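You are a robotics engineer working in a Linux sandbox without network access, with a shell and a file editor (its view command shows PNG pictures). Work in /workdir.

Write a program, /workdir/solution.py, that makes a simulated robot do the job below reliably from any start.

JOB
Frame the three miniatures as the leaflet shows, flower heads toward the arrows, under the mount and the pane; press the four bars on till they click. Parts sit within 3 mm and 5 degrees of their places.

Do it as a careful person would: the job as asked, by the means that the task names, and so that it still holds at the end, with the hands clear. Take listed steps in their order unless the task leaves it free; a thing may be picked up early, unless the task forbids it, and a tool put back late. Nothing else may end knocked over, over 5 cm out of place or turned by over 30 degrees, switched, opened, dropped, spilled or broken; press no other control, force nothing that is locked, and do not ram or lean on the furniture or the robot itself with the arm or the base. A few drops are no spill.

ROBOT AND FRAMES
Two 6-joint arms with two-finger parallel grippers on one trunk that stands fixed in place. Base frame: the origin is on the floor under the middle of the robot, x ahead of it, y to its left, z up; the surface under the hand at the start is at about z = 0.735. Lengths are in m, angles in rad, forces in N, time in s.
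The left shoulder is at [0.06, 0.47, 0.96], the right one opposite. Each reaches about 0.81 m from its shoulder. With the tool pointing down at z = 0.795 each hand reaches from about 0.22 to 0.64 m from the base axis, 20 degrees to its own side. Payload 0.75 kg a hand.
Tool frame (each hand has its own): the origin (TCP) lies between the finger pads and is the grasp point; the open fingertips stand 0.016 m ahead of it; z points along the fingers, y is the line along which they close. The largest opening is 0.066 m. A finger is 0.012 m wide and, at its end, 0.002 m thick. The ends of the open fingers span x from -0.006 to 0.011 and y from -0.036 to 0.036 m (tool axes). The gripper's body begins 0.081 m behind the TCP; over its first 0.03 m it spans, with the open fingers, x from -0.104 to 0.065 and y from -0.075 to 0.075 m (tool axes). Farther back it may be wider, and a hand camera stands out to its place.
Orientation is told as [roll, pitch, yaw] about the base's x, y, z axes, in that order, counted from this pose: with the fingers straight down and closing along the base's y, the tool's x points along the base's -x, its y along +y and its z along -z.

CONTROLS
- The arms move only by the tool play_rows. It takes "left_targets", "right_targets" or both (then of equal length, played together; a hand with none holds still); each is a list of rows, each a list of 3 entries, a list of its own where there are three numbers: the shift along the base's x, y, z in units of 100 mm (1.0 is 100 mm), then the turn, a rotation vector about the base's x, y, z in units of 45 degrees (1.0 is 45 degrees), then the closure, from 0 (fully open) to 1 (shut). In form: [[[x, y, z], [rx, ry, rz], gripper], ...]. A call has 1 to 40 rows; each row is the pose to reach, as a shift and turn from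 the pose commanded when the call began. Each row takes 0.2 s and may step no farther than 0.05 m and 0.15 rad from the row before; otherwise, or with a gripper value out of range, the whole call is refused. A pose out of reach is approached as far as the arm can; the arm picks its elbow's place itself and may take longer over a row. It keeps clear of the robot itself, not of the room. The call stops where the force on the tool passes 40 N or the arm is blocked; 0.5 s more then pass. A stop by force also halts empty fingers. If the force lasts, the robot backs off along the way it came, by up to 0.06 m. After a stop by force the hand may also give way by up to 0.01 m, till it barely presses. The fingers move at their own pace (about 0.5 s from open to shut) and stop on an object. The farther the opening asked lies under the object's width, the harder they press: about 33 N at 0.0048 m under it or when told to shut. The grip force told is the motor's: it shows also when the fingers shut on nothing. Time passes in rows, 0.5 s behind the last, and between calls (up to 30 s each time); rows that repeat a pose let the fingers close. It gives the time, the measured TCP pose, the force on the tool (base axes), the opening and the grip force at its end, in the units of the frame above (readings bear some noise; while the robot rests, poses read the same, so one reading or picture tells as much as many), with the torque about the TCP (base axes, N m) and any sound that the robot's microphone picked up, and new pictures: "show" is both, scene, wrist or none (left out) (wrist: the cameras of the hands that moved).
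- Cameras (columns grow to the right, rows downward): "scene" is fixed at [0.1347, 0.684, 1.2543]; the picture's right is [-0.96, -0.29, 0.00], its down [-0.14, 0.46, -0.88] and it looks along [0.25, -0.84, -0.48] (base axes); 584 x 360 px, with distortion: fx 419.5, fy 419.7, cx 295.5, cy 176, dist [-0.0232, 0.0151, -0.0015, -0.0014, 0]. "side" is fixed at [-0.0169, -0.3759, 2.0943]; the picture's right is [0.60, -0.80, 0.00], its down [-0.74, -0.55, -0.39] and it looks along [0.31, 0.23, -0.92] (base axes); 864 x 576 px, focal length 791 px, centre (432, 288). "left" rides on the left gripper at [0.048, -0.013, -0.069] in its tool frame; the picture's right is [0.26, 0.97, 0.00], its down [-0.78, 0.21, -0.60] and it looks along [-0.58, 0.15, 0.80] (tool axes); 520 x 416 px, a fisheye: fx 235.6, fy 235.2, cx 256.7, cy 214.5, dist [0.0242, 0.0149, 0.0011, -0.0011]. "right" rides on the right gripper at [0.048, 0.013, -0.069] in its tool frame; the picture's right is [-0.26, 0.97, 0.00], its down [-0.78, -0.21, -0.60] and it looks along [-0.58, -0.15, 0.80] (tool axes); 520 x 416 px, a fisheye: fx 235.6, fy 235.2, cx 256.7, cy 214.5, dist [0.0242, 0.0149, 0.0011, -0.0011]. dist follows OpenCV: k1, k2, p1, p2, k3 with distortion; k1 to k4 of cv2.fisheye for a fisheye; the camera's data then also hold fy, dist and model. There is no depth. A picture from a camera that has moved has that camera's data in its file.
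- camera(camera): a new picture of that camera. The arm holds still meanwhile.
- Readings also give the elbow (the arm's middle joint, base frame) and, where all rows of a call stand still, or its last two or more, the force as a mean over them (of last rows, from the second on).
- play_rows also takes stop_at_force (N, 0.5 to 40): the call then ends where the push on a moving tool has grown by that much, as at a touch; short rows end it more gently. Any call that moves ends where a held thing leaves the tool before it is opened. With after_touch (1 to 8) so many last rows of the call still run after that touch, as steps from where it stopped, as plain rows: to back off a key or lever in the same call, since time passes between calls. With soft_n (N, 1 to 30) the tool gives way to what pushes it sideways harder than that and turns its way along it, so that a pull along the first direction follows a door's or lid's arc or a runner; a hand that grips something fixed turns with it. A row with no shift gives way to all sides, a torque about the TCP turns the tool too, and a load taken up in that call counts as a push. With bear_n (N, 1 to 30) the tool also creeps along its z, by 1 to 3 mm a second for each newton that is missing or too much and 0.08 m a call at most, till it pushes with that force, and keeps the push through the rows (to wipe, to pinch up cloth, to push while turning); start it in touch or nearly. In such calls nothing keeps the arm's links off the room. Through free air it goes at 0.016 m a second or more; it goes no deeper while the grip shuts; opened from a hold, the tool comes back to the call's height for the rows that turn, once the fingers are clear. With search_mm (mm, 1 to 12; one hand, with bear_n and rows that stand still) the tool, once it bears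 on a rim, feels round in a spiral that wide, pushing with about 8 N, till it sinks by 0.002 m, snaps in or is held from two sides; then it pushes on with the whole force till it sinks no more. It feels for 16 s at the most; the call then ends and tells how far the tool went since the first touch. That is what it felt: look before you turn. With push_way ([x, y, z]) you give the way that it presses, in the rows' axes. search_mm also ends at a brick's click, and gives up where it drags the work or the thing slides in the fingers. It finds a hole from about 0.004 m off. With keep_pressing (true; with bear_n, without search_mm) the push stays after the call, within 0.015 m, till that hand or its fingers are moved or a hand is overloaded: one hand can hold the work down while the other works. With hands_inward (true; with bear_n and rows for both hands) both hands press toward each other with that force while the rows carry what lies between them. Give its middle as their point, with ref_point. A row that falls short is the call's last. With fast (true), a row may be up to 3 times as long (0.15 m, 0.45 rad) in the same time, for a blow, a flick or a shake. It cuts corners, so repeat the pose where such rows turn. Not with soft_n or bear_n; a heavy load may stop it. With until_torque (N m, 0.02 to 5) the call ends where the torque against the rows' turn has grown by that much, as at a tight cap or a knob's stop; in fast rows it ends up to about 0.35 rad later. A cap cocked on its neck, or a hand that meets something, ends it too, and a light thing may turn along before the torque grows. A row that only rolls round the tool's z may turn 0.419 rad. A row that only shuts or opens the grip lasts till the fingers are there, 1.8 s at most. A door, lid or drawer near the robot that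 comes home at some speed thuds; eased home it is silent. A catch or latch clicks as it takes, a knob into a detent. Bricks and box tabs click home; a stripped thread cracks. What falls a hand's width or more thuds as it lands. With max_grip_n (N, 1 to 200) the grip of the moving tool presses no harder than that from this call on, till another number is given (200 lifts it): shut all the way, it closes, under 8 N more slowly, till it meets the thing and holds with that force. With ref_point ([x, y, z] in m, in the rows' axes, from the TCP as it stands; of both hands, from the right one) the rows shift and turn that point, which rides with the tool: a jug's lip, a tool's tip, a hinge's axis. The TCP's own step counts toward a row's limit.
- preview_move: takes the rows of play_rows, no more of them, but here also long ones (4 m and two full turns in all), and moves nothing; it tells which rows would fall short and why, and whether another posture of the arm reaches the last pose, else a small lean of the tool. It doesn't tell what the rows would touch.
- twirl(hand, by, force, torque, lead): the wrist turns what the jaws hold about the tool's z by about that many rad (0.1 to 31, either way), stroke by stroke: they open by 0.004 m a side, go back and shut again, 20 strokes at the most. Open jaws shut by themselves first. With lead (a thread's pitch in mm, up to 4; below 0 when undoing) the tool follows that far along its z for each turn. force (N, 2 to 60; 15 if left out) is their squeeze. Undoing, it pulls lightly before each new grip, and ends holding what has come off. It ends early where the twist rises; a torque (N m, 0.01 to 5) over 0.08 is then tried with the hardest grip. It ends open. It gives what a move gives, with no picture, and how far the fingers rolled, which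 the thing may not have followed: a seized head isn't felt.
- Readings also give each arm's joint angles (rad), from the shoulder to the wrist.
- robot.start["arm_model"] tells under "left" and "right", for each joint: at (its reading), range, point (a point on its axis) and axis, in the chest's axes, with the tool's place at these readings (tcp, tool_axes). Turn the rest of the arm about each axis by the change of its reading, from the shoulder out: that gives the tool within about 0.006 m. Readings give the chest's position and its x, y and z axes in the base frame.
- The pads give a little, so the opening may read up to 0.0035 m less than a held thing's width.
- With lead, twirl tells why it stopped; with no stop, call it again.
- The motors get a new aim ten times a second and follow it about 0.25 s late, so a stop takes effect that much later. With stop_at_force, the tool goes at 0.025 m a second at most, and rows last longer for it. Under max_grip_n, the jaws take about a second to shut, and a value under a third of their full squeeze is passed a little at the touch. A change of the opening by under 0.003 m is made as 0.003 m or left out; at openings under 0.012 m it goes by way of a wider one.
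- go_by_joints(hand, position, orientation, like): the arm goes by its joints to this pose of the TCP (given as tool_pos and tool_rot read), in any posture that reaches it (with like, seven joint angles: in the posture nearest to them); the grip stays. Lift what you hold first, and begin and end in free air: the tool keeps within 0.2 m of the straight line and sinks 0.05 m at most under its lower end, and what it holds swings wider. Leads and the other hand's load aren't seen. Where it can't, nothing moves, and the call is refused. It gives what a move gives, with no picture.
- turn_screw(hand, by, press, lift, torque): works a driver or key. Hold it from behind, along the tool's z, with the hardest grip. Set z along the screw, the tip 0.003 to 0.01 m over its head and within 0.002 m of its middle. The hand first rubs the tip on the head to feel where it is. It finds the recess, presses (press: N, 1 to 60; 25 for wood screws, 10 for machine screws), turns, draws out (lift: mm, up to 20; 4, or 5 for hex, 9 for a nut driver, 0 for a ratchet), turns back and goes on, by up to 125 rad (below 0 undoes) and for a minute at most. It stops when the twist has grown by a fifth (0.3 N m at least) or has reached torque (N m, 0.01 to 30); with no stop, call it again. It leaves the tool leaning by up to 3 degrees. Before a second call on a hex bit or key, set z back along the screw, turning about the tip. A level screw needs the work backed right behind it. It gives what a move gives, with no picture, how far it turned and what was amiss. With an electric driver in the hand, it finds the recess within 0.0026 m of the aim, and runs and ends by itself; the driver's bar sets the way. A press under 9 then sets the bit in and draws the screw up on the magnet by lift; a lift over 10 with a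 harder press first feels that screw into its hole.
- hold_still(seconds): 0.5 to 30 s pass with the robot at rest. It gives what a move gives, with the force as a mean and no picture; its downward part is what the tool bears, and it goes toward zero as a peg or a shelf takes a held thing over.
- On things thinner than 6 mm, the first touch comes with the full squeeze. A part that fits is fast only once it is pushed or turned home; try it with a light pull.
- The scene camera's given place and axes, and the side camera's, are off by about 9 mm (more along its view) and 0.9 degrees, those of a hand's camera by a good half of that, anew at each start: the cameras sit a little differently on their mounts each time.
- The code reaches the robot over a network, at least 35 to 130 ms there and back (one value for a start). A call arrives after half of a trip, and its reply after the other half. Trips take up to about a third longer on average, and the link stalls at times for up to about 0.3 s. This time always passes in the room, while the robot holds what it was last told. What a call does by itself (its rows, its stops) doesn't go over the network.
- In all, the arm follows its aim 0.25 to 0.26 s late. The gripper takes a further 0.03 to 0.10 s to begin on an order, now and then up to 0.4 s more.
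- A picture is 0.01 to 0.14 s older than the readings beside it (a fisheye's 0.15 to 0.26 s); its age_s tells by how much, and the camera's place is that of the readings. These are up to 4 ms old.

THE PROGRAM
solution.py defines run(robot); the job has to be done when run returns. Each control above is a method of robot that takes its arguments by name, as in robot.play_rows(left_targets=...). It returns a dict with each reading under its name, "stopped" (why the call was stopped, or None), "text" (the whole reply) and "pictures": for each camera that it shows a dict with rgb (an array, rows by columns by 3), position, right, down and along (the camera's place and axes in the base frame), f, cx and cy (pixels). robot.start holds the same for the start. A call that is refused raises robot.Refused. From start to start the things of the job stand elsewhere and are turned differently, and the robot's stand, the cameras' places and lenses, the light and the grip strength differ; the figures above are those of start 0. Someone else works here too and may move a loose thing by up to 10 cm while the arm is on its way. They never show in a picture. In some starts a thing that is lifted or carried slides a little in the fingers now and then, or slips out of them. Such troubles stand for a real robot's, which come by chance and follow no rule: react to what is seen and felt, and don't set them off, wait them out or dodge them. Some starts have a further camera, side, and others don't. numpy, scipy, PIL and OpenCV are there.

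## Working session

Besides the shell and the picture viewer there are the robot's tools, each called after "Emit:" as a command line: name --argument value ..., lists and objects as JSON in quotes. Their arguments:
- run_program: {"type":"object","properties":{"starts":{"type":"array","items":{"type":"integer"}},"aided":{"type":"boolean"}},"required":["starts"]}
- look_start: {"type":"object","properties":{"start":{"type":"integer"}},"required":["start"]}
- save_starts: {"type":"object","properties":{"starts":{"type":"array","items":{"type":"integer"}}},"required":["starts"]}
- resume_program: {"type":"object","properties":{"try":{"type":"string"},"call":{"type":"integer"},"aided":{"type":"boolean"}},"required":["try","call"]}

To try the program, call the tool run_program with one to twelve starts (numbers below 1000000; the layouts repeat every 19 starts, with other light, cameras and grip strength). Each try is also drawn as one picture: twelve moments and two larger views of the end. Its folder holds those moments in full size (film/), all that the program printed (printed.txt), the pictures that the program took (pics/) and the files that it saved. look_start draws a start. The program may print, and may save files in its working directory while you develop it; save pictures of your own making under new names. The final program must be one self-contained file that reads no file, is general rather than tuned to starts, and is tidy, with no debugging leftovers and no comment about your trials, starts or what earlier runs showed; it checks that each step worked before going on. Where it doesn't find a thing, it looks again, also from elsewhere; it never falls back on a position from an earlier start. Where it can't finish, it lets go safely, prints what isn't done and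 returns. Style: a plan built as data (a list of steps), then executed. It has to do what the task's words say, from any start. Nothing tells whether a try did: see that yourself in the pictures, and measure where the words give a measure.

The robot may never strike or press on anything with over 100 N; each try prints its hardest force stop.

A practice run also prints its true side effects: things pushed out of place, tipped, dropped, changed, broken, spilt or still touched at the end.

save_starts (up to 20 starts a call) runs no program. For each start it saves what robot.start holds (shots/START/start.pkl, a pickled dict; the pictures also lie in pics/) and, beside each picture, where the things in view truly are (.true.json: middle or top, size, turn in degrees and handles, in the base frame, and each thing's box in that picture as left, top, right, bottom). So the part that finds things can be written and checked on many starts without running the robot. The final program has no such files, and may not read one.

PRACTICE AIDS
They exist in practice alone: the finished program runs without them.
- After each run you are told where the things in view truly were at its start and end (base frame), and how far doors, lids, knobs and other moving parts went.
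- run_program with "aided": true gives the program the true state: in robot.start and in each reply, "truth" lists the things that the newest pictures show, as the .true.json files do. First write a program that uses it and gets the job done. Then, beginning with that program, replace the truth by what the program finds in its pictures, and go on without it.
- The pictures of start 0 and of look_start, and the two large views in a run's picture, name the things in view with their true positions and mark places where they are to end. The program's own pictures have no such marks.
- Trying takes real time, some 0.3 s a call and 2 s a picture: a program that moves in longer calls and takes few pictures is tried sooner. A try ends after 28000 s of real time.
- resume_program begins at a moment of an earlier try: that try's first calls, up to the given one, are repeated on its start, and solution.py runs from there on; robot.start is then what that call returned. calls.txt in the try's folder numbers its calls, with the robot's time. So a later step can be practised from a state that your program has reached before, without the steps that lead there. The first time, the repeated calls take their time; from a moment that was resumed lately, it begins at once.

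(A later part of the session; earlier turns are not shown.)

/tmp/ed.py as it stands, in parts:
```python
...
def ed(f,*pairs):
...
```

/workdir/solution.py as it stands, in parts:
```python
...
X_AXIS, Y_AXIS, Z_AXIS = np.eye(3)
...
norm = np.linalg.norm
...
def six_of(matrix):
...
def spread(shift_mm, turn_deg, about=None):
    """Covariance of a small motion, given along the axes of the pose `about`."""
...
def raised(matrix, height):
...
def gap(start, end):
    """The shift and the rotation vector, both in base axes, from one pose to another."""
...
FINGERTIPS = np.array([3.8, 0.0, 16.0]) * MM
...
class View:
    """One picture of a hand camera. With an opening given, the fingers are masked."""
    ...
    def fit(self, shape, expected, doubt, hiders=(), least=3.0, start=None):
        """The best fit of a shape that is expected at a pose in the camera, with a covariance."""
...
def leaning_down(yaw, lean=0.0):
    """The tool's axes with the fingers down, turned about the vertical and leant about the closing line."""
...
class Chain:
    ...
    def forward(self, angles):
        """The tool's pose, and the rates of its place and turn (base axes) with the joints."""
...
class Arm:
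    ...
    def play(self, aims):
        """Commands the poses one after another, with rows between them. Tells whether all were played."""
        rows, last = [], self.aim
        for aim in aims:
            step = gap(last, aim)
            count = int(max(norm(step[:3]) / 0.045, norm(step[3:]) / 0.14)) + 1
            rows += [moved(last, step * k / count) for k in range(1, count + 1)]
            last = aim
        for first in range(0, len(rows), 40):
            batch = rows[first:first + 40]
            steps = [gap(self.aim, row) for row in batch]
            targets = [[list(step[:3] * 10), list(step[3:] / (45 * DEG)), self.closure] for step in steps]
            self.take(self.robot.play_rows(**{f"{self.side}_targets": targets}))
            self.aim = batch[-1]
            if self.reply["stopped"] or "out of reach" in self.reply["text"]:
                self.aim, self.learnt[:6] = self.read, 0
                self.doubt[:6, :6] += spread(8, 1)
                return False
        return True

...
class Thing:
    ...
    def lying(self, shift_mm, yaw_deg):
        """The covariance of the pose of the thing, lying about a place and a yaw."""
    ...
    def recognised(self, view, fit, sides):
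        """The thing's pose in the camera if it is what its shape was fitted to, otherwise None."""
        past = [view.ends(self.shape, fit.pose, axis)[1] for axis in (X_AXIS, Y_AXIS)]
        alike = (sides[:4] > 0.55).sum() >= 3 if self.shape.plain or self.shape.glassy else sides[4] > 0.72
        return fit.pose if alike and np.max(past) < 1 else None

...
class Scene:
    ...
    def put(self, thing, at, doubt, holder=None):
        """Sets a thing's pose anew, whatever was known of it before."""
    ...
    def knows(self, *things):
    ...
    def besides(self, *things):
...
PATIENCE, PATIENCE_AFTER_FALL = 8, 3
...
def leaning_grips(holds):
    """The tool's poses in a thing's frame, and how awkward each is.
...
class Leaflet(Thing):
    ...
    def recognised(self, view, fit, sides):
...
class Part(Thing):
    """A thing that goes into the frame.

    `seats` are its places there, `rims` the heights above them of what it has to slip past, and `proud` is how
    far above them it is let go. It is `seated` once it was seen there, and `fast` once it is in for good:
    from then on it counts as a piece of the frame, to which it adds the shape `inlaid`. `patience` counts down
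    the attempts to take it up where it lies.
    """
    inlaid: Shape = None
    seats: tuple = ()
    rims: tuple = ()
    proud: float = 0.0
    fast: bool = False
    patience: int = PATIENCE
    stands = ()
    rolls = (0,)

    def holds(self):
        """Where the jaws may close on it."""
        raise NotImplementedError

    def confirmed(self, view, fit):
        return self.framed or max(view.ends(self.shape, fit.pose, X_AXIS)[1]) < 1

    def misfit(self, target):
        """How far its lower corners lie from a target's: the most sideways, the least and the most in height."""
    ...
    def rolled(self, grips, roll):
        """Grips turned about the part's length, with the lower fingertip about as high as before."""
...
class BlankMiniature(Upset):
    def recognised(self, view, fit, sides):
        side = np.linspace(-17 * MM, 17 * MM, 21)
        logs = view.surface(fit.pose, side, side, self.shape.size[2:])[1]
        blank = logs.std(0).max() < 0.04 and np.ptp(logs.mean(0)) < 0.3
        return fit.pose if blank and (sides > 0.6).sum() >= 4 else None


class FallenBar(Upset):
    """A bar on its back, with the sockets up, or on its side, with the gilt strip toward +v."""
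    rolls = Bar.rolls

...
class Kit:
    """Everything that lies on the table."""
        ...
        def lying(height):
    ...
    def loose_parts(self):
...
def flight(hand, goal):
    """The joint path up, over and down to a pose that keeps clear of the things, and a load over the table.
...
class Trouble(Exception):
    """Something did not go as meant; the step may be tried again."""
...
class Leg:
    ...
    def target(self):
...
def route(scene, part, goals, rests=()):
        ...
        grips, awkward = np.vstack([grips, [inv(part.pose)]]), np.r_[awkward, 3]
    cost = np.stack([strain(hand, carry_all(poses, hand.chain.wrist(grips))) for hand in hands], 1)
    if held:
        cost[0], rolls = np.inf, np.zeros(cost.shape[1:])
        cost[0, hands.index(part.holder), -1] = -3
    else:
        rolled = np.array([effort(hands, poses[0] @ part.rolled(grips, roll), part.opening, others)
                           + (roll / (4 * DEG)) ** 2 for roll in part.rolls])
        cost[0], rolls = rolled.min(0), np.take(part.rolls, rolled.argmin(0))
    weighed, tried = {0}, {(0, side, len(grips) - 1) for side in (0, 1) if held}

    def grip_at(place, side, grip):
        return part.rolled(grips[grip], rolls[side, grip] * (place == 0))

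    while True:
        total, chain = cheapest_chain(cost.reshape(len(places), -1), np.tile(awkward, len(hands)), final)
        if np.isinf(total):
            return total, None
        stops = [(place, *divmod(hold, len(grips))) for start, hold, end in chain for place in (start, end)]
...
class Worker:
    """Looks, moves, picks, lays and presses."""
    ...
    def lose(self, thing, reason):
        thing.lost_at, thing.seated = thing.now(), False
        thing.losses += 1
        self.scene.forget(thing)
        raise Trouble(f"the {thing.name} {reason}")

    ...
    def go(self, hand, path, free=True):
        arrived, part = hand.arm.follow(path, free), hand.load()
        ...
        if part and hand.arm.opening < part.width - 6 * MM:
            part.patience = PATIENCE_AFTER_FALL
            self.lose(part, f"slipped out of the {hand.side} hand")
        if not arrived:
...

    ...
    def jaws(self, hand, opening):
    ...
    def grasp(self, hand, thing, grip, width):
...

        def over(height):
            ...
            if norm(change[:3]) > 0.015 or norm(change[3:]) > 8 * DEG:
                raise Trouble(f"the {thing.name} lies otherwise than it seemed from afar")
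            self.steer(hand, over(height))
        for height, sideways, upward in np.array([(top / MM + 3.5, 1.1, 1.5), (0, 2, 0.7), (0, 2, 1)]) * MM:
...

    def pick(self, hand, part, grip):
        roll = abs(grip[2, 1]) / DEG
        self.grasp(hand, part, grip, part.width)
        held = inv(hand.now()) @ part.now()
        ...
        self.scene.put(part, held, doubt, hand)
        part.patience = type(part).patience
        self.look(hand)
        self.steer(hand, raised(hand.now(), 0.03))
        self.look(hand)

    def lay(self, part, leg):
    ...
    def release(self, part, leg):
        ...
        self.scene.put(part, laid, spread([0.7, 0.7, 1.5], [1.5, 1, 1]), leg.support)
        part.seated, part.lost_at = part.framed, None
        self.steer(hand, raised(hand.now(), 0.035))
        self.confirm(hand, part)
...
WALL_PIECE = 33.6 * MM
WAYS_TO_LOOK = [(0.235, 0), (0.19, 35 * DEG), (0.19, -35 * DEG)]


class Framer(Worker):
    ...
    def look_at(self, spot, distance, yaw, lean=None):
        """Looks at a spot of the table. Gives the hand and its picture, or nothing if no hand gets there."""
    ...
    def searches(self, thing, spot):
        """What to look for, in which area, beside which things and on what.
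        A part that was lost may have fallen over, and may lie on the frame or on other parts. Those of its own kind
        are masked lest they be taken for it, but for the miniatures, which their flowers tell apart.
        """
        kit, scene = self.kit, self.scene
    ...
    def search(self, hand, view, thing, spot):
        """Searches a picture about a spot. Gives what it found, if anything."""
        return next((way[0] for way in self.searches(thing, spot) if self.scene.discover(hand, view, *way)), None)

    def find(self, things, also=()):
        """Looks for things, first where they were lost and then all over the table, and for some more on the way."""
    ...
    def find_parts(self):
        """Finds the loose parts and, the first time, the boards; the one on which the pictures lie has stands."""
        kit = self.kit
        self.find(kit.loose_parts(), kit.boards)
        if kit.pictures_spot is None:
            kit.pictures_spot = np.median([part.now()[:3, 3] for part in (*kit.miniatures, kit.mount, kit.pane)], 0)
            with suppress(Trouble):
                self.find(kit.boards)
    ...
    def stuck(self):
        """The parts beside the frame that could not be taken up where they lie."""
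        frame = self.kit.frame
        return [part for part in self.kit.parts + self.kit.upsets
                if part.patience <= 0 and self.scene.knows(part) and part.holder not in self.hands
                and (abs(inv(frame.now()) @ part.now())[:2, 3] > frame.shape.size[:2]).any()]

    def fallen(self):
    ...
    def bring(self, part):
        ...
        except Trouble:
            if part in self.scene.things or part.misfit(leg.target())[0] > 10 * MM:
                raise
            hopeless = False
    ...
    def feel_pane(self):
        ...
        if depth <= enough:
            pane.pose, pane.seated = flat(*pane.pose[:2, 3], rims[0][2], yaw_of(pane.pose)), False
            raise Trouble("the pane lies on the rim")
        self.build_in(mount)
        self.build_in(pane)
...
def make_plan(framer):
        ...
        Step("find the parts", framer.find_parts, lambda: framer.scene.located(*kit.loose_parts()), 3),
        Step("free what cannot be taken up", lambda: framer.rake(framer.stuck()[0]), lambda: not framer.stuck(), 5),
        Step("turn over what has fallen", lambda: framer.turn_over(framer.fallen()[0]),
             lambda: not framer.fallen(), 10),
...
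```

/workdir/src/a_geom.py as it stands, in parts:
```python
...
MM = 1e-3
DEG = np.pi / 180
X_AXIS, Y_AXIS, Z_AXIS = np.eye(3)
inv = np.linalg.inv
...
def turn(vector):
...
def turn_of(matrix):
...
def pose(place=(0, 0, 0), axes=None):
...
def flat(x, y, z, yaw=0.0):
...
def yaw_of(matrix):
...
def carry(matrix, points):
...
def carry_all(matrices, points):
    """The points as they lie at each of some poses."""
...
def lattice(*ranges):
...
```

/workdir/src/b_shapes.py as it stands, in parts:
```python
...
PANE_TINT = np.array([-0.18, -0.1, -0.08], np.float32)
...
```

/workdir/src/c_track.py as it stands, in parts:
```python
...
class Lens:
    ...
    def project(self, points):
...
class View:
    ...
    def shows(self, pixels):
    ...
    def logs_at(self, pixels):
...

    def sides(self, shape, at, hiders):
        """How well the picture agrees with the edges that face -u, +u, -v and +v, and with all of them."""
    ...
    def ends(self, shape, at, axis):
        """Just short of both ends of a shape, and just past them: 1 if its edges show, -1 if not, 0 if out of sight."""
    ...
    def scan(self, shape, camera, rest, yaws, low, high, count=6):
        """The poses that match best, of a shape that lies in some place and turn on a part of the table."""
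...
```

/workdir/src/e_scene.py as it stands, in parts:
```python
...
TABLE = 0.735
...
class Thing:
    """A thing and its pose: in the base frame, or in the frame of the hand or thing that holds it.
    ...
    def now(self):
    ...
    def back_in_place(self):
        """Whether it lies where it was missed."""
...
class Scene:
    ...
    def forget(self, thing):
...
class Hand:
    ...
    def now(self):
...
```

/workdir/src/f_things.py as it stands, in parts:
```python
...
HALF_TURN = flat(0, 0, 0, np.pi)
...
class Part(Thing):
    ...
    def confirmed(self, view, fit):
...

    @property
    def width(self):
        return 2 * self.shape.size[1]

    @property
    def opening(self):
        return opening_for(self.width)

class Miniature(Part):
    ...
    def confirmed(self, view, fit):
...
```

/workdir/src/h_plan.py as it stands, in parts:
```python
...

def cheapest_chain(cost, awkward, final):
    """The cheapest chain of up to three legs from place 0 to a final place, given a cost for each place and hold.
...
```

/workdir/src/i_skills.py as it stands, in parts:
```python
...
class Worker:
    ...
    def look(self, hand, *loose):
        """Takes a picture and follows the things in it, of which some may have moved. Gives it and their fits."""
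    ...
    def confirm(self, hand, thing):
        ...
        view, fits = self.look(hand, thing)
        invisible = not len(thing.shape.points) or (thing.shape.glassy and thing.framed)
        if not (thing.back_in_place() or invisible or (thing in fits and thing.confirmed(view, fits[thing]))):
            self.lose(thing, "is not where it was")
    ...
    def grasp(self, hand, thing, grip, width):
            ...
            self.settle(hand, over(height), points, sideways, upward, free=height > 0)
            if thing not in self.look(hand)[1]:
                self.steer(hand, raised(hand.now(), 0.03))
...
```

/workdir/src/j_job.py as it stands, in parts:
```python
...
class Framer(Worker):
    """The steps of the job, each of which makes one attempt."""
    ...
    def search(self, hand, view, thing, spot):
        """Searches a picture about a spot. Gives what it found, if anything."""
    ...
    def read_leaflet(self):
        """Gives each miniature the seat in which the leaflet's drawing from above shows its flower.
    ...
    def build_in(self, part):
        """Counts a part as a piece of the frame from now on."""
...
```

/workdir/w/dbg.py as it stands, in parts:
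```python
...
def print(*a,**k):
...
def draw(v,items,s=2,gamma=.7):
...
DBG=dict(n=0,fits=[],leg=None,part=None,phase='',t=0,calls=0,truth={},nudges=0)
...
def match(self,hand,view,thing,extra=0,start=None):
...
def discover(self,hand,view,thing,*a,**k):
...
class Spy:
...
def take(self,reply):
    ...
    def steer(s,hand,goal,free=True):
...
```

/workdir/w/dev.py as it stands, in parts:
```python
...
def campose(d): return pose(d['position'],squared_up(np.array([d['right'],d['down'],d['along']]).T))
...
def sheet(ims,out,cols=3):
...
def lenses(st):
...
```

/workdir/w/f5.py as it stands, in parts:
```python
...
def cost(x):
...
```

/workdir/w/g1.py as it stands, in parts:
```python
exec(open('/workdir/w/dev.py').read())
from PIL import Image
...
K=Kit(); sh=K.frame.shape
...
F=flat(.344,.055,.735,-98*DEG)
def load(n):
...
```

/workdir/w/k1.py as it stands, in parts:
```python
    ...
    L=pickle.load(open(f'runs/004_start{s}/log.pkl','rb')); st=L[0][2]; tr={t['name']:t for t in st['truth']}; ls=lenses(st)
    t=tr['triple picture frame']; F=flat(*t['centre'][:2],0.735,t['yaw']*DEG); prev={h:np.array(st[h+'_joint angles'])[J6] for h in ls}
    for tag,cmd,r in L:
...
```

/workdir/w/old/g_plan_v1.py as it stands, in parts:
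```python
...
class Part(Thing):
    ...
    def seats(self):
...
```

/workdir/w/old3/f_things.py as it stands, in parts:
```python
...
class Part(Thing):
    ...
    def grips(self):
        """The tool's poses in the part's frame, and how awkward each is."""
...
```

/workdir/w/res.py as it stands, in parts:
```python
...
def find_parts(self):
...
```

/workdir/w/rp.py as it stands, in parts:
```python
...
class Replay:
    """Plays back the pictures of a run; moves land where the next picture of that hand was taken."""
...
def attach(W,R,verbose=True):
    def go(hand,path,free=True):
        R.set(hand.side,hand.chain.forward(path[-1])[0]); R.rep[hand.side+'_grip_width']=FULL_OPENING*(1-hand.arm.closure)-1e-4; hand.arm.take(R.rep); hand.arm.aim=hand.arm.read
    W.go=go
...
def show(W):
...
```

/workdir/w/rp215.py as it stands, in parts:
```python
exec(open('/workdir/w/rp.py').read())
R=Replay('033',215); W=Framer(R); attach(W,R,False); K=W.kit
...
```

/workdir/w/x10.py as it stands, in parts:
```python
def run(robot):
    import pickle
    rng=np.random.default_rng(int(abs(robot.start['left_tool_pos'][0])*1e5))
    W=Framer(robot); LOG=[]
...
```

```bash
cd /workdir; export OMP_NUM_THREADS=1 OPENBLAS_NUM_THREADS=1; cp -r src w/old10; cat w/ed.py; cat w/mk.sh; cat > w/e40.py <<'E'
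import sys; sys.path.insert(0,'/workdir/w')
from ed import ed
ed('c_track','''    def sides(self, shape, at, hiders):''','''    def tinting(self, shape, poses):
        """For each of some poses of the pane, the share of its outline along which the picture takes on its tint."""
        pixels = [self.project(carry_all(poses, (shape.points + side * 2.5 * MM * shape.outward)[::4]))
                  for side in (-1, 1)]
        off = self.logs_at(pixels[0]) - self.logs_at(pixels[1]) - 0.8 * PANE_TINT
        likeness = np.exp(-(off.mean(-1) / 0.075) ** 2 - (off.std(-1) / 0.026) ** 2)
        return (likeness * self.shows(pixels[0]) * self.shows(pixels[1])).mean(-1)

    def sides(self, shape, at, hiders):''')
ed('e_scene','''    @property
    def sought(self):
        """The shape that is looked for in pictures."""''','''    @property
    def invisible(self):
        return not len(self.shape.points) or (self.shape.glassy and self.framed)

    @property
    def sought(self):
        """The shape that is looked for in pictures."""''')
ed('h_plan','''def cheapest_chain(''','''def come_to_rest(shape, at, things):
    """The pose in which a stiff sheet lies on some level things, about in a given place and turn."""
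    level = flat(*at[:2, 3], TABLE, yaw_of(at))
    ground = lattice(*(np.linspace(-half, half, int(half / (2 * MM))) for half in shape.size[:2]), [0.0]).reshape(-1, 3)
    for thing in things:
        local, boxes = carry(inv(thing.now()) @ level, ground * (1, 1, 0))[:, None], thing.shape.boxes
        over = ((local > boxes[:, 0]) & (local < boxes[:, 1]))[..., :2].all(2)
        ground[:, 2] = np.maximum(ground[:, 2], ((boxes[:, 1] - local)[..., 2] * over).max(1))
    planes = ConvexHull(np.vstack([ground, -0.01 * Z_AXIS])).equations
    plane = max(planes[planes[:, 2] > 0.5], key=lambda plane: plane[3] / plane[2])
    return level @ pose(-plane[3] / plane[2] * Z_AXIS, turn(np.cross(Z_AXIS, plane[:3])))


def likeliest_rest(pane, sights, spot, things):
    """The pose of the pane, lying on the things about a spot, that agrees best with some pictures, and how well."""
    steps, yaws, rests = lattice(*[np.arange(-2, 3)] * 3).reshape(-1, 3), np.arange(-180, 0, 2.5) * DEG, []
    for (view, camera), height in itertools.product(sights, (11 * MM, 26 * MM)):
        for at in view.scan(pane.shape, camera, flat(0, 0, TABLE + height), yaws, spot - 0.14, spot + 0.14, 4):
            for size in (3, 1.5, 0.7):
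                moves = np.array([flat(u * MM, v * MM, 0, yaw * 0.7 * DEG) for u, v, yaw in size * steps])
                poses = come_to_rest(pane.shape, at, things) @ moves
                shares = np.mean([each.tinting(pane.shape, inv(eye) @ poses) for each, eye in sights], 0)
                at = poses[shares.argmax()]
            rests.append((at, shares.max()))
    return max(rests, key=lambda rest: rest[1], default=(None, 0))


def cheapest_chain(''')
ed('i_skills','''        invisible = not len(thing.shape.points) or (thing.shape.glassy and thing.framed)
        if not (thing.back_in_place() or invisible or (thing in fits and thing.confirmed(view, fits[thing]))):''',
'''        if not (thing.back_in_place() or thing.invisible or (thing in fits and thing.confirmed(view, fits[thing]))):''',
'''            if thing not in self.look(hand)[1]:''','''            if thing not in self.look(hand)[1] and not thing.invisible:''')
E
python3 w/e40.py; cat > w/g4.py <<'E'
exec(open('/workdir/w/g1.py').read().split("if __name__")[0])
V={n:load(n) for n in(384,496,498,506,510,515,520,538,351)}
K.frame.shape=sh; K.frame.pose=F
for ns in [[n] for n in V]+[[506,510,515],[384,510,538,498],[510,515,520,538]]:
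    t=time.time(); at,s=likeliest_rest(K.pane,[(V[n][0],F@inv(V[n][1].pose)) for n in ns],F[:2,3],[K.frame]); e=inv(F)@at
    print(ns,e[:3,3]*1e3,turn_of(e if e[0,0]>0 else e@HALF_TURN)/DEG,'%.2f %.1fs'%(s,time.time()-t))
E
python3 w/g4.py
```

```text
import sys
def ed(f,*pairs):
    p='/workdir/src/'+f+'.py' if '/' not in f else f; s=open(p).read()
    for a,b in zip(pairs[::2],pairs[1::2]):
        if s.count(a)!=1: print('!!',f,s.count(a),'matches:',a[:70]); continue
        s=s.replace(a,b)
    open(p,'w').write(s)
#!/bin/bash
# mk.sh test.py : solution.py = sources + test
cd /workdir; python3 - "$@" <<'P'
import sys,glob,re
s='\n\n\n'.join(open(f).read().strip() for f in sorted(glob.glob('src/[a-y]_*.py'))+sys.argv[1:])+'\n'
open('solution.py','w').write(re.sub(r'\n{4,}','\n\n\n',s))
P
python3 -c "import ast;ast.parse(open('/workdir/solution.py').read())"
[384] [-0.87 21.26 28.98] [ 8.   -0.07  1.91] 0.31 1.6s
[496] [ 34.66 -23.88  28.27] [-2.36 -2.58  3.09] 0.11 1.7s
[498] [-0.77 80.6  18.47] [-8.79  7.86 87.06] 0.11 1.7s
[506] [-54.08  18.7   28.93] [ 3.93  2.96 -2.2 ] 0.33 1.6s
[510] [-37.53  17.86  28.21] [ 4.23  3.   -2.  ] 0.36 1.6s
[515] [-37.12  23.35  28.35] [2.29 2.51 3.09] 0.29 1.6s
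[520] [-126.57   24.47   24.59] [ -1.01 -14.33  -8.97] 0.24 1.5s
[538] [-107.69   55.67   23.59] [ -0.13 -15.7  -85.21] 0.18 1.5s
[351] [86.78 -0.43 30.02] [-0.16 -3.84 10.96] 0.09 1.6s
[506, 510, 515] [-37.53  17.86  28.21] [ 4.23  3.   -2.  ] 0.34 5.3s
[384, 510, 538, 498] [-36.75  20.16  28.11] [4.78 2.9  0.17] 0.23 7.5s
[510, 515, 520, 538] [-37.43  17.86  27.99] [ 4.15  2.86 -1.94] 0.30 7.3s
```

```bash
cd /workdir; export OMP_NUM_THREADS=1 OPENBLAS_NUM_THREADS=1; cat > w/e41.py <<'E'
import sys; sys.path.insert(0,'/workdir/w')
from ed import ed
ed('h_plan','for size in (3, 1.5, 0.7):','for size in (3, 2, 1.2, 0.6):',
'''        cost[0], rolls = rolled.min(0), np.take(part.rolls, rolled.argmin(0))
''','''        cost[0], rolls = rolled.min(0), np.take(part.rolls, rolled.argmin(0))
        cost[0] += part.astray * (grips[:, 0, 3] / (12 * MM)) ** 2
''')
ed('f_things','''    from then on it counts as a piece of the frame, to which it adds the shape `inlaid`. `patience` counts down
    the attempts to take it up where it lies.
''','''    from then on it counts as a piece of the frame, to which it adds the shape `inlaid`. `patience` counts down
    the attempts to take it up where it lies. While it lies `astray`, it is best taken by its middle.
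''','''    fast: bool = False
    patience: int = PATIENCE
''','''    fast: bool = False
    astray: bool = False
    patience: int = PATIENCE
''','''        return fit.pose if blank and (sides > 0.6).sum() >= 4 else None
''','''        return fit.pose if blank and (sides > 0.6).sum() >= 4 else None

    def confirmed(self, view, fit):
        in_sight = view.shows(view.project(carry(fit.pose, self.shape.hull))).all()
        return not in_sight or self.recognised(view, fit, np.ones(5)) is not None
''')
ed('i_skills','''        thing.losses += 1
''','''        (thing.original if isinstance(thing, Upset) else thing).losses += 1
''','''            part.patience = PATIENCE_AFTER_FALL
            self.lose(part, f"slipped''','''            part.patience, part.astray = PATIENCE_AFTER_FALL, True
            self.lose(part, f"slipped''',
'''                raise Trouble(f"the {thing.name} lies otherwise than it seemed from afar")
''','''                if isinstance(thing, BlankMiniature):
                    self.lose(thing, "may have been a glint")
                raise Trouble(f"the {thing.name} lies otherwise than it seemed from afar")
''','''    def pick(self, hand, part, grip):
        roll''','''    def pick(self, hand, part, grip):
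        """Grasps a part and lifts it. One that swings down in the jaws, and would drag, is set down again."""
        roll''','''        part.patience = type(part).patience
        self.look(hand)
        self.steer(hand, raised(hand.now(), 0.03))
        self.look(hand)
''','''        self.look(hand)
        start, corners = hand.now(), carry(part.now(), part.shape.corners)
        self.steer(hand, raised(start, 0.03))
        self.look(hand)
        if (carry(part.now(), part.shape.corners) - corners)[:, 2].min() < 0.015:
            self.steer(hand, start, free=False)
            self.jaws(hand, part.opening)
            self.scene.put(part, start @ held, part.lying(3, 2))
            self.steer(hand, raised(start, 0.035))
            part.astray = True
            raise Trouble(f"the {part.name} swung down in the jaws")
        part.patience = type(part).patience
''','''        part.seated, part.lost_at = part.framed, None
''','''        part.seated, part.astray, part.lost_at = part.framed, False, None
''')
ed('j_job','''WAYS_TO_LOOK = [(0.235, 0), (0.19, 35 * DEG), (0.19, -35 * DEG)]
''','''WAYS_TO_LOOK = [(0.235, 0), (0.19, 35 * DEG), (0.19, -35 * DEG)]
SIDE_STEPS = np.array([(0, 0.08), (0.06, 0.03), (0.06, -0.04), (0, -0.08), (-0.02, 0)])
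''','''        are masked lest they be taken for it, but for the miniatures, which their flowers tell apart.
''','''        are masked lest they be taken for it, but for the miniatures, which their flowers tell apart.
''','''        """Searches a picture about a spot. Gives what it found, if anything."""
        return next((way[0] for way in self.searches(thing, spot) if self.scene.discover(hand, view, *way)), None)
''','''        """Searches a picture about a spot, last for a blank square, which a glint can mimic. Gives what it found."""
        ways = sorted(self.searches(thing, spot), key=lambda way: isinstance(way[0], BlankMiniature))
        return next((way[0] for way in ways if self.scene.discover(hand, view, *way)), None)

    def trace_pane(self, spot):
        """Looks for the pane about a spot from several sides, as it hardly shows on the frame and glints hide it."""
        kit, frame, pane, sights = self.kit, self.kit.frame, self.kit.pane, []
        for step in SIDE_STEPS:
            hand, view = self.look_at(spot + step, 0.19, 0)
            if hand:
                sights.append((view, inv(frame.now()) @ hand.camera()))
        beneath = self.scene.besides(pane, kit.trunk, kit.leaflet, kit.room_wall)
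        at, share = likeliest_rest(pane, [(view, frame.now() @ eye) for view, eye in sights], spot, beneath)
        if share > 0.16 and self.over_frame(at):
            self.scene.put(pane, inv(frame.now()) @ at, spread([1.5, 1, 0.7], [1.5, 0.5, 0.7]), frame)
        elif share > 0.16:
            self.scene.put(pane, at, pane.lying(3, 2))

    def recover_pane(self):
        """Finds a lost pane. If it may have fallen into its seat, where it doesn't show, it will be felt for there."""
        frame, pane = self.kit.frame, self.kit.pane
        self.trace_pane(pane.lost_at[:2, 3])
        aloft = (inv(frame.now()) @ pane.lost_at)[2, 3] > 24 * MM
        if not self.scene.knows(pane) and aloft and self.over_frame(pane.lost_at, 0.05):
            self.scene.put(pane, pane.seats[0], spread([3, 3, 1], 1), frame)
        if self.scene.knows(pane):
            pane.seated = pane.framed and norm(pane.pose[:2, 3]) < 6 * MM and abs(pane.pose[1, 0]) < 2.5 * DEG

    def over_frame(self, at, margin=0):
        frame = self.kit.frame
        return (abs(inv(frame.now()) @ at)[:2, 3] < frame.shape.size[:2] + margin).all()
''','''        kit = self.kit
        self.find(kit.loose_parts(), kit.boards)
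''','''        kit = self.kit
        if kit.pane.lost_at is not None and not self.scene.knows(kit.pane):
            self.recover_pane()
        self.find(kit.loose_parts(), kit.boards)
''','''        frame = self.kit.frame
        return [part for part in self.kit.parts + self.kit.upsets
                if part.patience <= 0 and self.scene.knows(part) and part.holder not in self.hands
                and (abs(inv(frame.now()) @ part.now())[:2, 3] > frame.shape.size[:2]).any()]
''','''        return [part for part in self.kit.parts + self.kit.upsets if part.patience <= 0 and self.scene.knows(part)
                and part.holder not in self.hands and not self.over_frame(part.now())]
''','''            if part in self.scene.things or part.misfit(leg.target())[0] > 10 * MM:
''','''            if part in self.scene.things or max(part.misfit(leg.target())) > 12 * MM:
''','''            pane.pose, pane.seated = flat(*pane.pose[:2, 3], rims[0][2], yaw_of(pane.pose)), False
''','''            pane.pose, pane.seated = flat(*pane.pose[:2, 3], rims[0][2], yaw_of(pane.pose)), False
            self.trace_pane(frame.now()[:2, 3])
''')
E
python3 w/e41.py
cat > w/drop.py <<'E'
import zlib
PLAN=None
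def _plan(robot):
    rng=np.random.default_rng(zlib.crc32(np.array(robot.start['left_tool_pos']).round(3).tobytes()+robot.start['pictures']['left']['rgb'][200,200:220].tobytes()))
    return rng
_fly=Worker.fly
def fly(self,hand,goal):
    p=hand.load()
    if p and DBG['phase']=='lay' and DBG['leg'].support is self.kit.frame:
        key=p.name.split()[-1]; n=DROPS.get(p.name,DROPS.get(key,0)); done=DBG.setdefault('drops',{}).get(p.name,0)
        far=norm(gap(hand.now(),goal)[:2])>0.06
        if done<n and far and DBG['rng'].random()<n-done:
            DBG['drops'][p.name]=done+1; path=flight(hand,goal)
            if path:
                xy=np.array([hand.chain.forward(a)[0][:2,3] for a in path]); s=np.r_[0,np.cumsum(norm(np.diff(xy,axis=0),axis=1))]
                lo,hi=SPAN.get(key,(0.05,1)); want=max(s[-1]*DBG['rng'].uniform(lo,hi),0.01)
                DBG['drop']=int(min(np.searchsorted(s,want),len(path)-1)); print('#### DROP',p.name,'row',DBG['drop'],'of',len(path),'%.0f mm before the end'%((s[-1]-want)*1e3))
                builtins.print('forced drop:',p.name)
    try: _fly(self,hand,goal)
    finally: DBG['drop']=None
Worker.fly=fly
_ga=Spy.__getattr__
def ga(s,n):
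    f=_ga(s,n)
    def g(**k):
        d=DBG.get('drop')
        if n=='play_rows' and d is not None:
            (name,rows),=k.items()
            if d>=len(rows): DBG['drop']=d-len(rows)
            else:
                DBG['drop']=None; rows=[[r[0],r[1],0.0 if i>=d else r[2]] for i,r in enumerate(rows)][:d+3]
                rep=dict(f(**{name:rows})); rep['stopped']='dropped'; return rep
        rep=f(**k)
        if n=='camera':
            for t in rep.get('truth',()): DBG.setdefault('now',{})[t['name']]=t
        return rep
    return g
Spy.__getattr__=ga
_lr=likeliest_rest
def likeliest_rest(pane,sights,spot,things):
    at,s=_lr(pane,sights,spot,things); t=DBG.get('now',{}); W=DBG['W']; F=W.kit.frame.now()
    e=inv(F)@at; print('   TRACE share %.2f'%s,'in frame',e[:3,3]*1e3,'yaw %.1f tilt %.1f'%((yaw_of(e)/DEG+90)%180-90,np.arccos(e[2,2])/DEG),end='')
    tr=None
    if 'clear pane' in t:
        a,b=t['clear pane'],t['triple picture frame']; tr=inv(flat(*b['centre'][:2],TABLE,b['yaw']*DEG))@flat(*a['centre'],a['yaw']*DEG)
        print('  true',tr[:3,3]*1e3-[0,0,1],'yaw %.1f'%((yaw_of(tr)/DEG+90)%180-90),'tilt',a['tilt'],end='')
    print(); DBG['traces']=DBG.get('traces',0)+1
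    pickle.dump(dict(sights=[(dict(vars(v.lens),all_rays=None,masks={}),v.rgb.astype(np.uint8),v.clear,eye) for v,eye in sights],spot=spot,things=[(x.name,x.now(),x.shape.boxes) for x in things],frame=F,true=tr,tilt=t.get('clear pane',{}).get('tilt')),open('T%02d.pkl'%DBG['traces'],'wb'))
    return at,s
_mp=make_plan
def make_plan(f):
    plan=_mp(f); DBG['rng']=_plan(f.hands[0].robot)
    for s in plan:
        if s.name.startswith(('turn over','free what')): s.tries*=2
    return plan[:[s.name for s in plan].index(LAST)+1] if LAST else plan
E
cat > w/c1.py <<'E'
DROPS={'pane':3,'mount':0.6,'miniature':0.4}; SPAN={'pane':(0.3,1),'mount':(0.3,1),'miniature':(0.1,1)}; LAST='feel that the pane lies flat'
E
w/mk.sh; awk 'length>120' solution.py; w/mk.sh w/dbg.py w/drop.py w/c1.py; python3 -c "
import json;print(json.load(open('/workdir/shots/256/pics/000_side.true.json')))" | cut -c1-700; cat > w/g5.py <<'E'
exec(open('/workdir/w/dev.py').read())
from PIL import Image
st=pickle.load(open('/workdir/shots/257/start.pkl','rb')); L=lenses(st); K=Kit()
def view(n,op=.066):
    f=glob.glob(f'/workdir/runs/039_start257/pics/{n}_*.png')[0]; d=json.load(open(f[:-3]+'json')); h='left' if 'left' in f else 'right'
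    return View(L[h],np.array(Image.open(f).convert('RGB')),op),campose(d),L[h]
# the held pane before and after the lift
v,c,l=view(454,.058); g=leaning_grips([(0,0,0,0)])[0]
best=[]
for lean in(0,5,10):
  for u in(-.06,.06):
   for roll in(-12,-6,0,6,12):
    ax=leaning_down(0,lean*DEG); grip=pose(np.array([u,0,0])-ax@FINGERTIPS,ax); at=inv(l.mount)@inv(grip)@pose(axes=turn(X_AXIS*roll*DEG))
    f=v.fit(K.pane.shape,at,spread([4,2,2],[3,3,2]),least=1.0); best.append((f.merit,f))
f=max(best,key=lambda b:b[0])[1]; held=l.mount@f.pose; print(f.found,f.share,six_of(held)*[1e3,1e3,1e3,1/DEG,1/DEG,1/DEG]); ims=[draw(v,[(K.pane.shape,f.pose)],1)]
lee=spread([4,0.2,4],[1,8,1],inv(held)@pose(FINGERTIPS))
for n in(456,458):
    v,c,l=view(n,.058); f0=v.fit(K.pane.shape,f.pose,spread(.7,.7),least=1.0); f1=v.fit(K.pane.shape,f.pose,spread(.7,.7)+lee,least=1.0)
    print(n,f0.found,f0.share,f1.found,f1.share,six_of(inv(f.pose)@f1.pose)*[1e3,1e3,1e3,1/DEG,1/DEG,1/DEG]); ims.append(draw(v,[(K.pane.shape,f1.pose)],1))
sheet(ims,'/workdir/w/m1.png',3)
E
python3 w/g5.py
```

```text
{'time_s': 0.0, 'things': [{'name': 'triple picture frame', 'centre': [0.344, 0.055, 0.751], 'size': [0.225, 0.095, 0.031], 'yaw': -98.0, 'tilt': 0, 'foot_top_z': [0.735, 0.766], 'box': [362, 178, 484, 276]}, {'name': 'pink cosmos miniature', 'centre': [0.253, 0.272, 0.749], 'size': [0.042, 0.042, 0.006], 'yaw': -90.0, 'tilt': 0, 'foot_top_z': [0.746, 0.752], 'box': [349, 313, 380, 344]}, {'name': 'purple agapanthus miniature', 'centre': [0.253, 0.432, 0.749], 'size': [0.042, 0.042, 0.006], 'yaw': -90.0, 'tilt': 0, 'foot_top_z': [0.746, 0.752], 'box': [280, 367, 312, 399]}, {'name': 'yellow daisy miniature', 'centre': [0.253, 0.352, 0.749], 'size': [0.042, 0.042, 0.006], 'yaw': -90.0, 'tilt'
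116 0.9914637410054361 [ 63.77   0.24  21.96  -0.28 174.94  -0.22]
456 64 0.5370620813650242 122 0.9839406866435803 [  1.81  -0.58 -12.57   0.15 -10.93   0.54]
458 20 0.17745746967834097 126 0.9742507816766679 [  7.78  -2.79 -26.26  -0.45 -23.91   2.44]
```

View /workdir/w/m1.png

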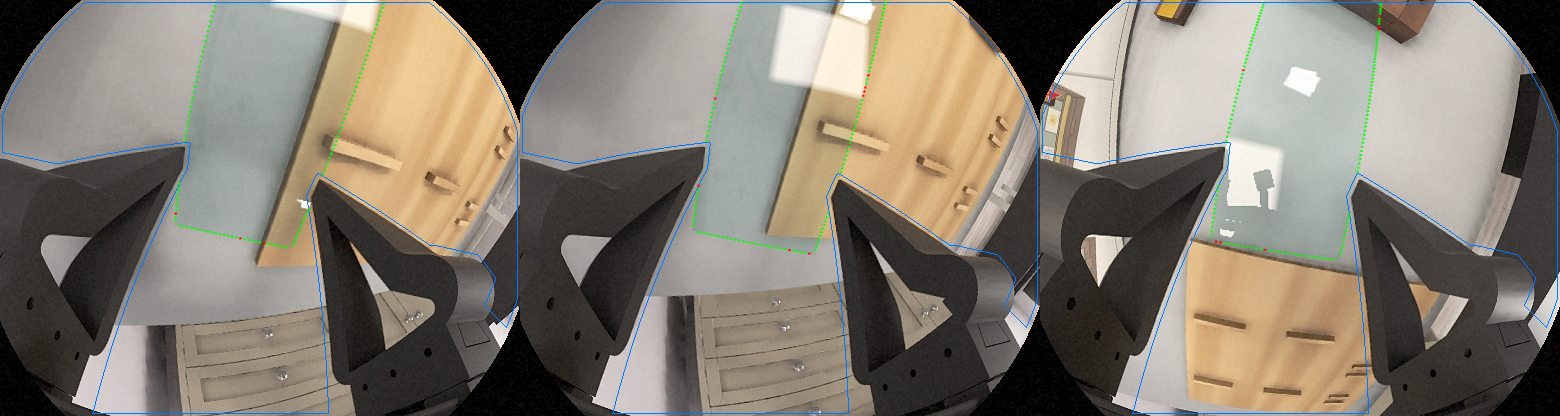

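```bash
cd /workdir; export OMP_NUM_THREADS=1 OPENBLAS_NUM_THREADS=1; python3 - <<'E'
import glob,re,collections,numpy as np
r=collections.defaultdict(list)
for f in glob.glob('/workdir/runs/0[23]*/log.txt'):
    for blk in open(f).read().split('== ')[1:]:
        if blk.startswith('pick'):
            h=re.findall(r'held \[([^\]]*)\] \[([^\]]*)\]',blk)
            if len(h)>=2:
                a,b=[np.array((x[0]+' '+x[1]).split(),float) for x in h[:2]]; name=re.match(r'pick (.*?) (left|right)',blk)[1]
                r[('fallen ' if 'fallen' in name else '')+('long' if 'long' in name else name.split()[-1])].append(abs(b-a)[4])
for k,v in r.items(): print(k,len(v),np.sort(v)[-5:].round(1))
E
cat > w/g6.py <<'E'
exec(open('/workdir/w/rp.py').read())
R=Replay('039',257); W=Framer(R); attach(W,R,False); K=W.kit
W.find([K.frame]); W.find([K.leaflet]); W.read_leaflet(); W.find_parts(); show(W)
def jump(n,op=.066):
    R.k=[i for i,f in enumerate(R.files) if f'/{n}_' in f][0]; h=W.hands['right' in R.files[R.k].split('/')[-1]]; R.rep[h.side+'_grip_width']=op; return h,W.look(h)[0]
def inlay(p): W.scene.put(p,p.seats[0],spread(1,1),K.frame); W.build_in(p)
pink,purple,yellow=K.miniatures; inlay(pink)
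purple.lost_at=flat(.394,.394,.8); W.scene.forget(purple)
h,v=jump(179); f=W.search(h,v,purple,purple.lost_at[:2,3]); print(f and (f.name,f.now()[:3,3]*1e3,np.arccos(f.now()[2,2])/DEG))
inlay(purple); inlay(yellow); W.scene.put(K.mount,K.mount.seats[0],spread(1,1),K.frame); K.mount.seated=True; W.scene.forget(K.pane)
K.frame.lost_at=K.frame.now(); W.scene.forget(K.frame)
_rec=Thing.recognised
def rec(s,view,fit,sides): o=_rec(s,view,fit,sides); print('   rec',fit.found,'%.2f'%fit.share,sides,[view.ends(s.shape,fit.pose,a)[1] for a in(X_AXIS,Y_AXIS)]); return o
Thing.recognised=rec
for n,spot in((460,(.36,.064)),(474,(.3,-.03)),(491,(.3,-.22)),(494,(.3,.1)),(507,(.3,-.03)),(527,(.3,-.03))):
    h,v=jump(n); f=W.search(h,v,K.frame,np.array(spot)); print(n,f and (f.now()[:3,3]*1e3,yaw_of(f.now())/DEG)); W.scene.forget(K.frame)
E
python3 w/g6.py
```

```text
miniature 204 [ 0.3  0.3  0.3  0.5 19.5]
mount 52 [0.1 0.1 0.2 0.3 0.3]
pane 52 [0.1 0.1 0.3 0.5 0.9]
long 100 [0.4 0.5 0.6 0.7 1.7]
bar 117 [0.8 0.9 0.9 1.6 4.1]
fallen miniature 7 [0.  0.  0.  0.  0.3]
fallen bar 4 [0.  0.6 3.7 5.6]
fallen long 1 [0.]
    table [  0.   0. 735.] yaw 0 tilt 0.0
    trunk [0. 0. 0.] yaw 0 tilt 0.0
    frame [356.97  66.65 735.33] yaw -94 tilt 0.0
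    leaflet [494.88  87.53 737.09] yaw -90 tilt 76.0
    wall [647.8   90.81   1.73] yaw -90 tilt 0.6
    one board [ 345.97 -236.48  734.71] yaw -88 tilt 0.1
    first long bar [ 370.13 -235.9   741.04] yaw -88 tilt 3.2
    first short bar [ 318.78 -172.48  740.87] yaw -123 tilt 1.5
    second short bar [455.21  17.84 735.18] yaw -105 tilt 1.9
    second long bar [ 516.52 -283.96  739.06] yaw -63 tilt 3.6
    other board [317.56 354.98 734.81] yaw -96 tilt 0.0
    mount [317.5 354.7 750.6] yaw -96 tilt 0.6
    pink miniature [224.86 283.6  745.65] yaw -96 tilt 0.3
    pane [406.84 346.36 748.81] yaw -95 tilt 2.6
    purple miniature [240.33 443.58 744.85] yaw -96 tilt 0.6
    yellow miniature [232.55 363.51 744.67] yaw -96 tilt 0.1
('purple miniature', array([408.  , 403.91, 750.08]), np.float64(0.8935913260397491))
   rec 86 0.91 [0.79 0.11 0.28 0.9  0.73] [[-1, -1], [-1, -1]]
460 (array([308.24, -95.18, 734.92]), np.float64(-107.69727215223203))
   rec 134 0.91 [0.63 0.66 0.14 0.89 0.6 ] [[-1, -1], [-1, -1]]
   rec 135 0.87 [0.63 0.56 0.13 0.89 0.58] [[-1, -1], [-1, -1]]
   rec 125 0.83 [0.62 0.45 0.14 0.88 0.52] [[-1, -1], [-1, -1]]
474 None
   rec 122 0.78 [0.88 0.97 0.51 0.71 0.66] [[-1, -1], [-1, -1]]
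491 None
   rec 143 0.95 [0.37 0.51 0.67 0.91 0.53] [[-1, -1], [-1, -1]]
   rec 137 0.88 [0.36 0.09 0.67 0.63 0.42] [[-1, -1], [-1, -1]]
494 None
   rec 181 0.95 [0.72 0.6  0.25 0.89 0.61] [[-1, -1], [-1, -1]]
   rec 171 0.88 [0.71 0.56 0.25 0.85 0.51] [[-1, -1], [-1, -1]]
507 None
   rec 144 0.96 [0.67 0.38 0.17 0.9  0.56] [[-1, 0], [-1, -1]]
   rec 147 0.91 [0.67 0.32 0.16 0.9  0.45] [[-1, 0], [-1, -1]]
527 None
```

```bash
cd /workdir; export OMP_NUM_THREADS=1 OPENBLAS_NUM_THREADS=1; cat > w/e42.py <<'E'
import sys; sys.path.insert(0,'/workdir/w')
from ed import ed
ed('e_scene','''        alike = (sides[:4] > 0.55).sum() >= 3 if self.shape.plain or self.shape.glassy else sides[4] > 0.72
''','''        needed = 0.45 if self.lost_at is not None and fit.share > 0.85 else 0.72
        alike = (sides[:4] > 0.55).sum() >= 3 if self.shape.plain or self.shape.glassy else sides[4] > needed
''')
E
python3 w/e42.py; python3 w/g6.py | tail -14 | grep -v rec; w/mk.sh; awk 'length>120' solution.py; w/mk.sh w/dbg.py w/drop.py w/c1.py
```

```text
460 (array([308.24, -95.18, 734.92]), np.float64(-107.69727215223203))
474 (array([308.51, -92.98, 735.09]), np.float64(-107.69271234378216))
491 None
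494 (array([308.15, -94.37, 735.08]), np.float64(-107.61211707979474))
507 (array([308.76, -93.47, 735.03]), np.float64(-107.64738012255252))
527 None
```

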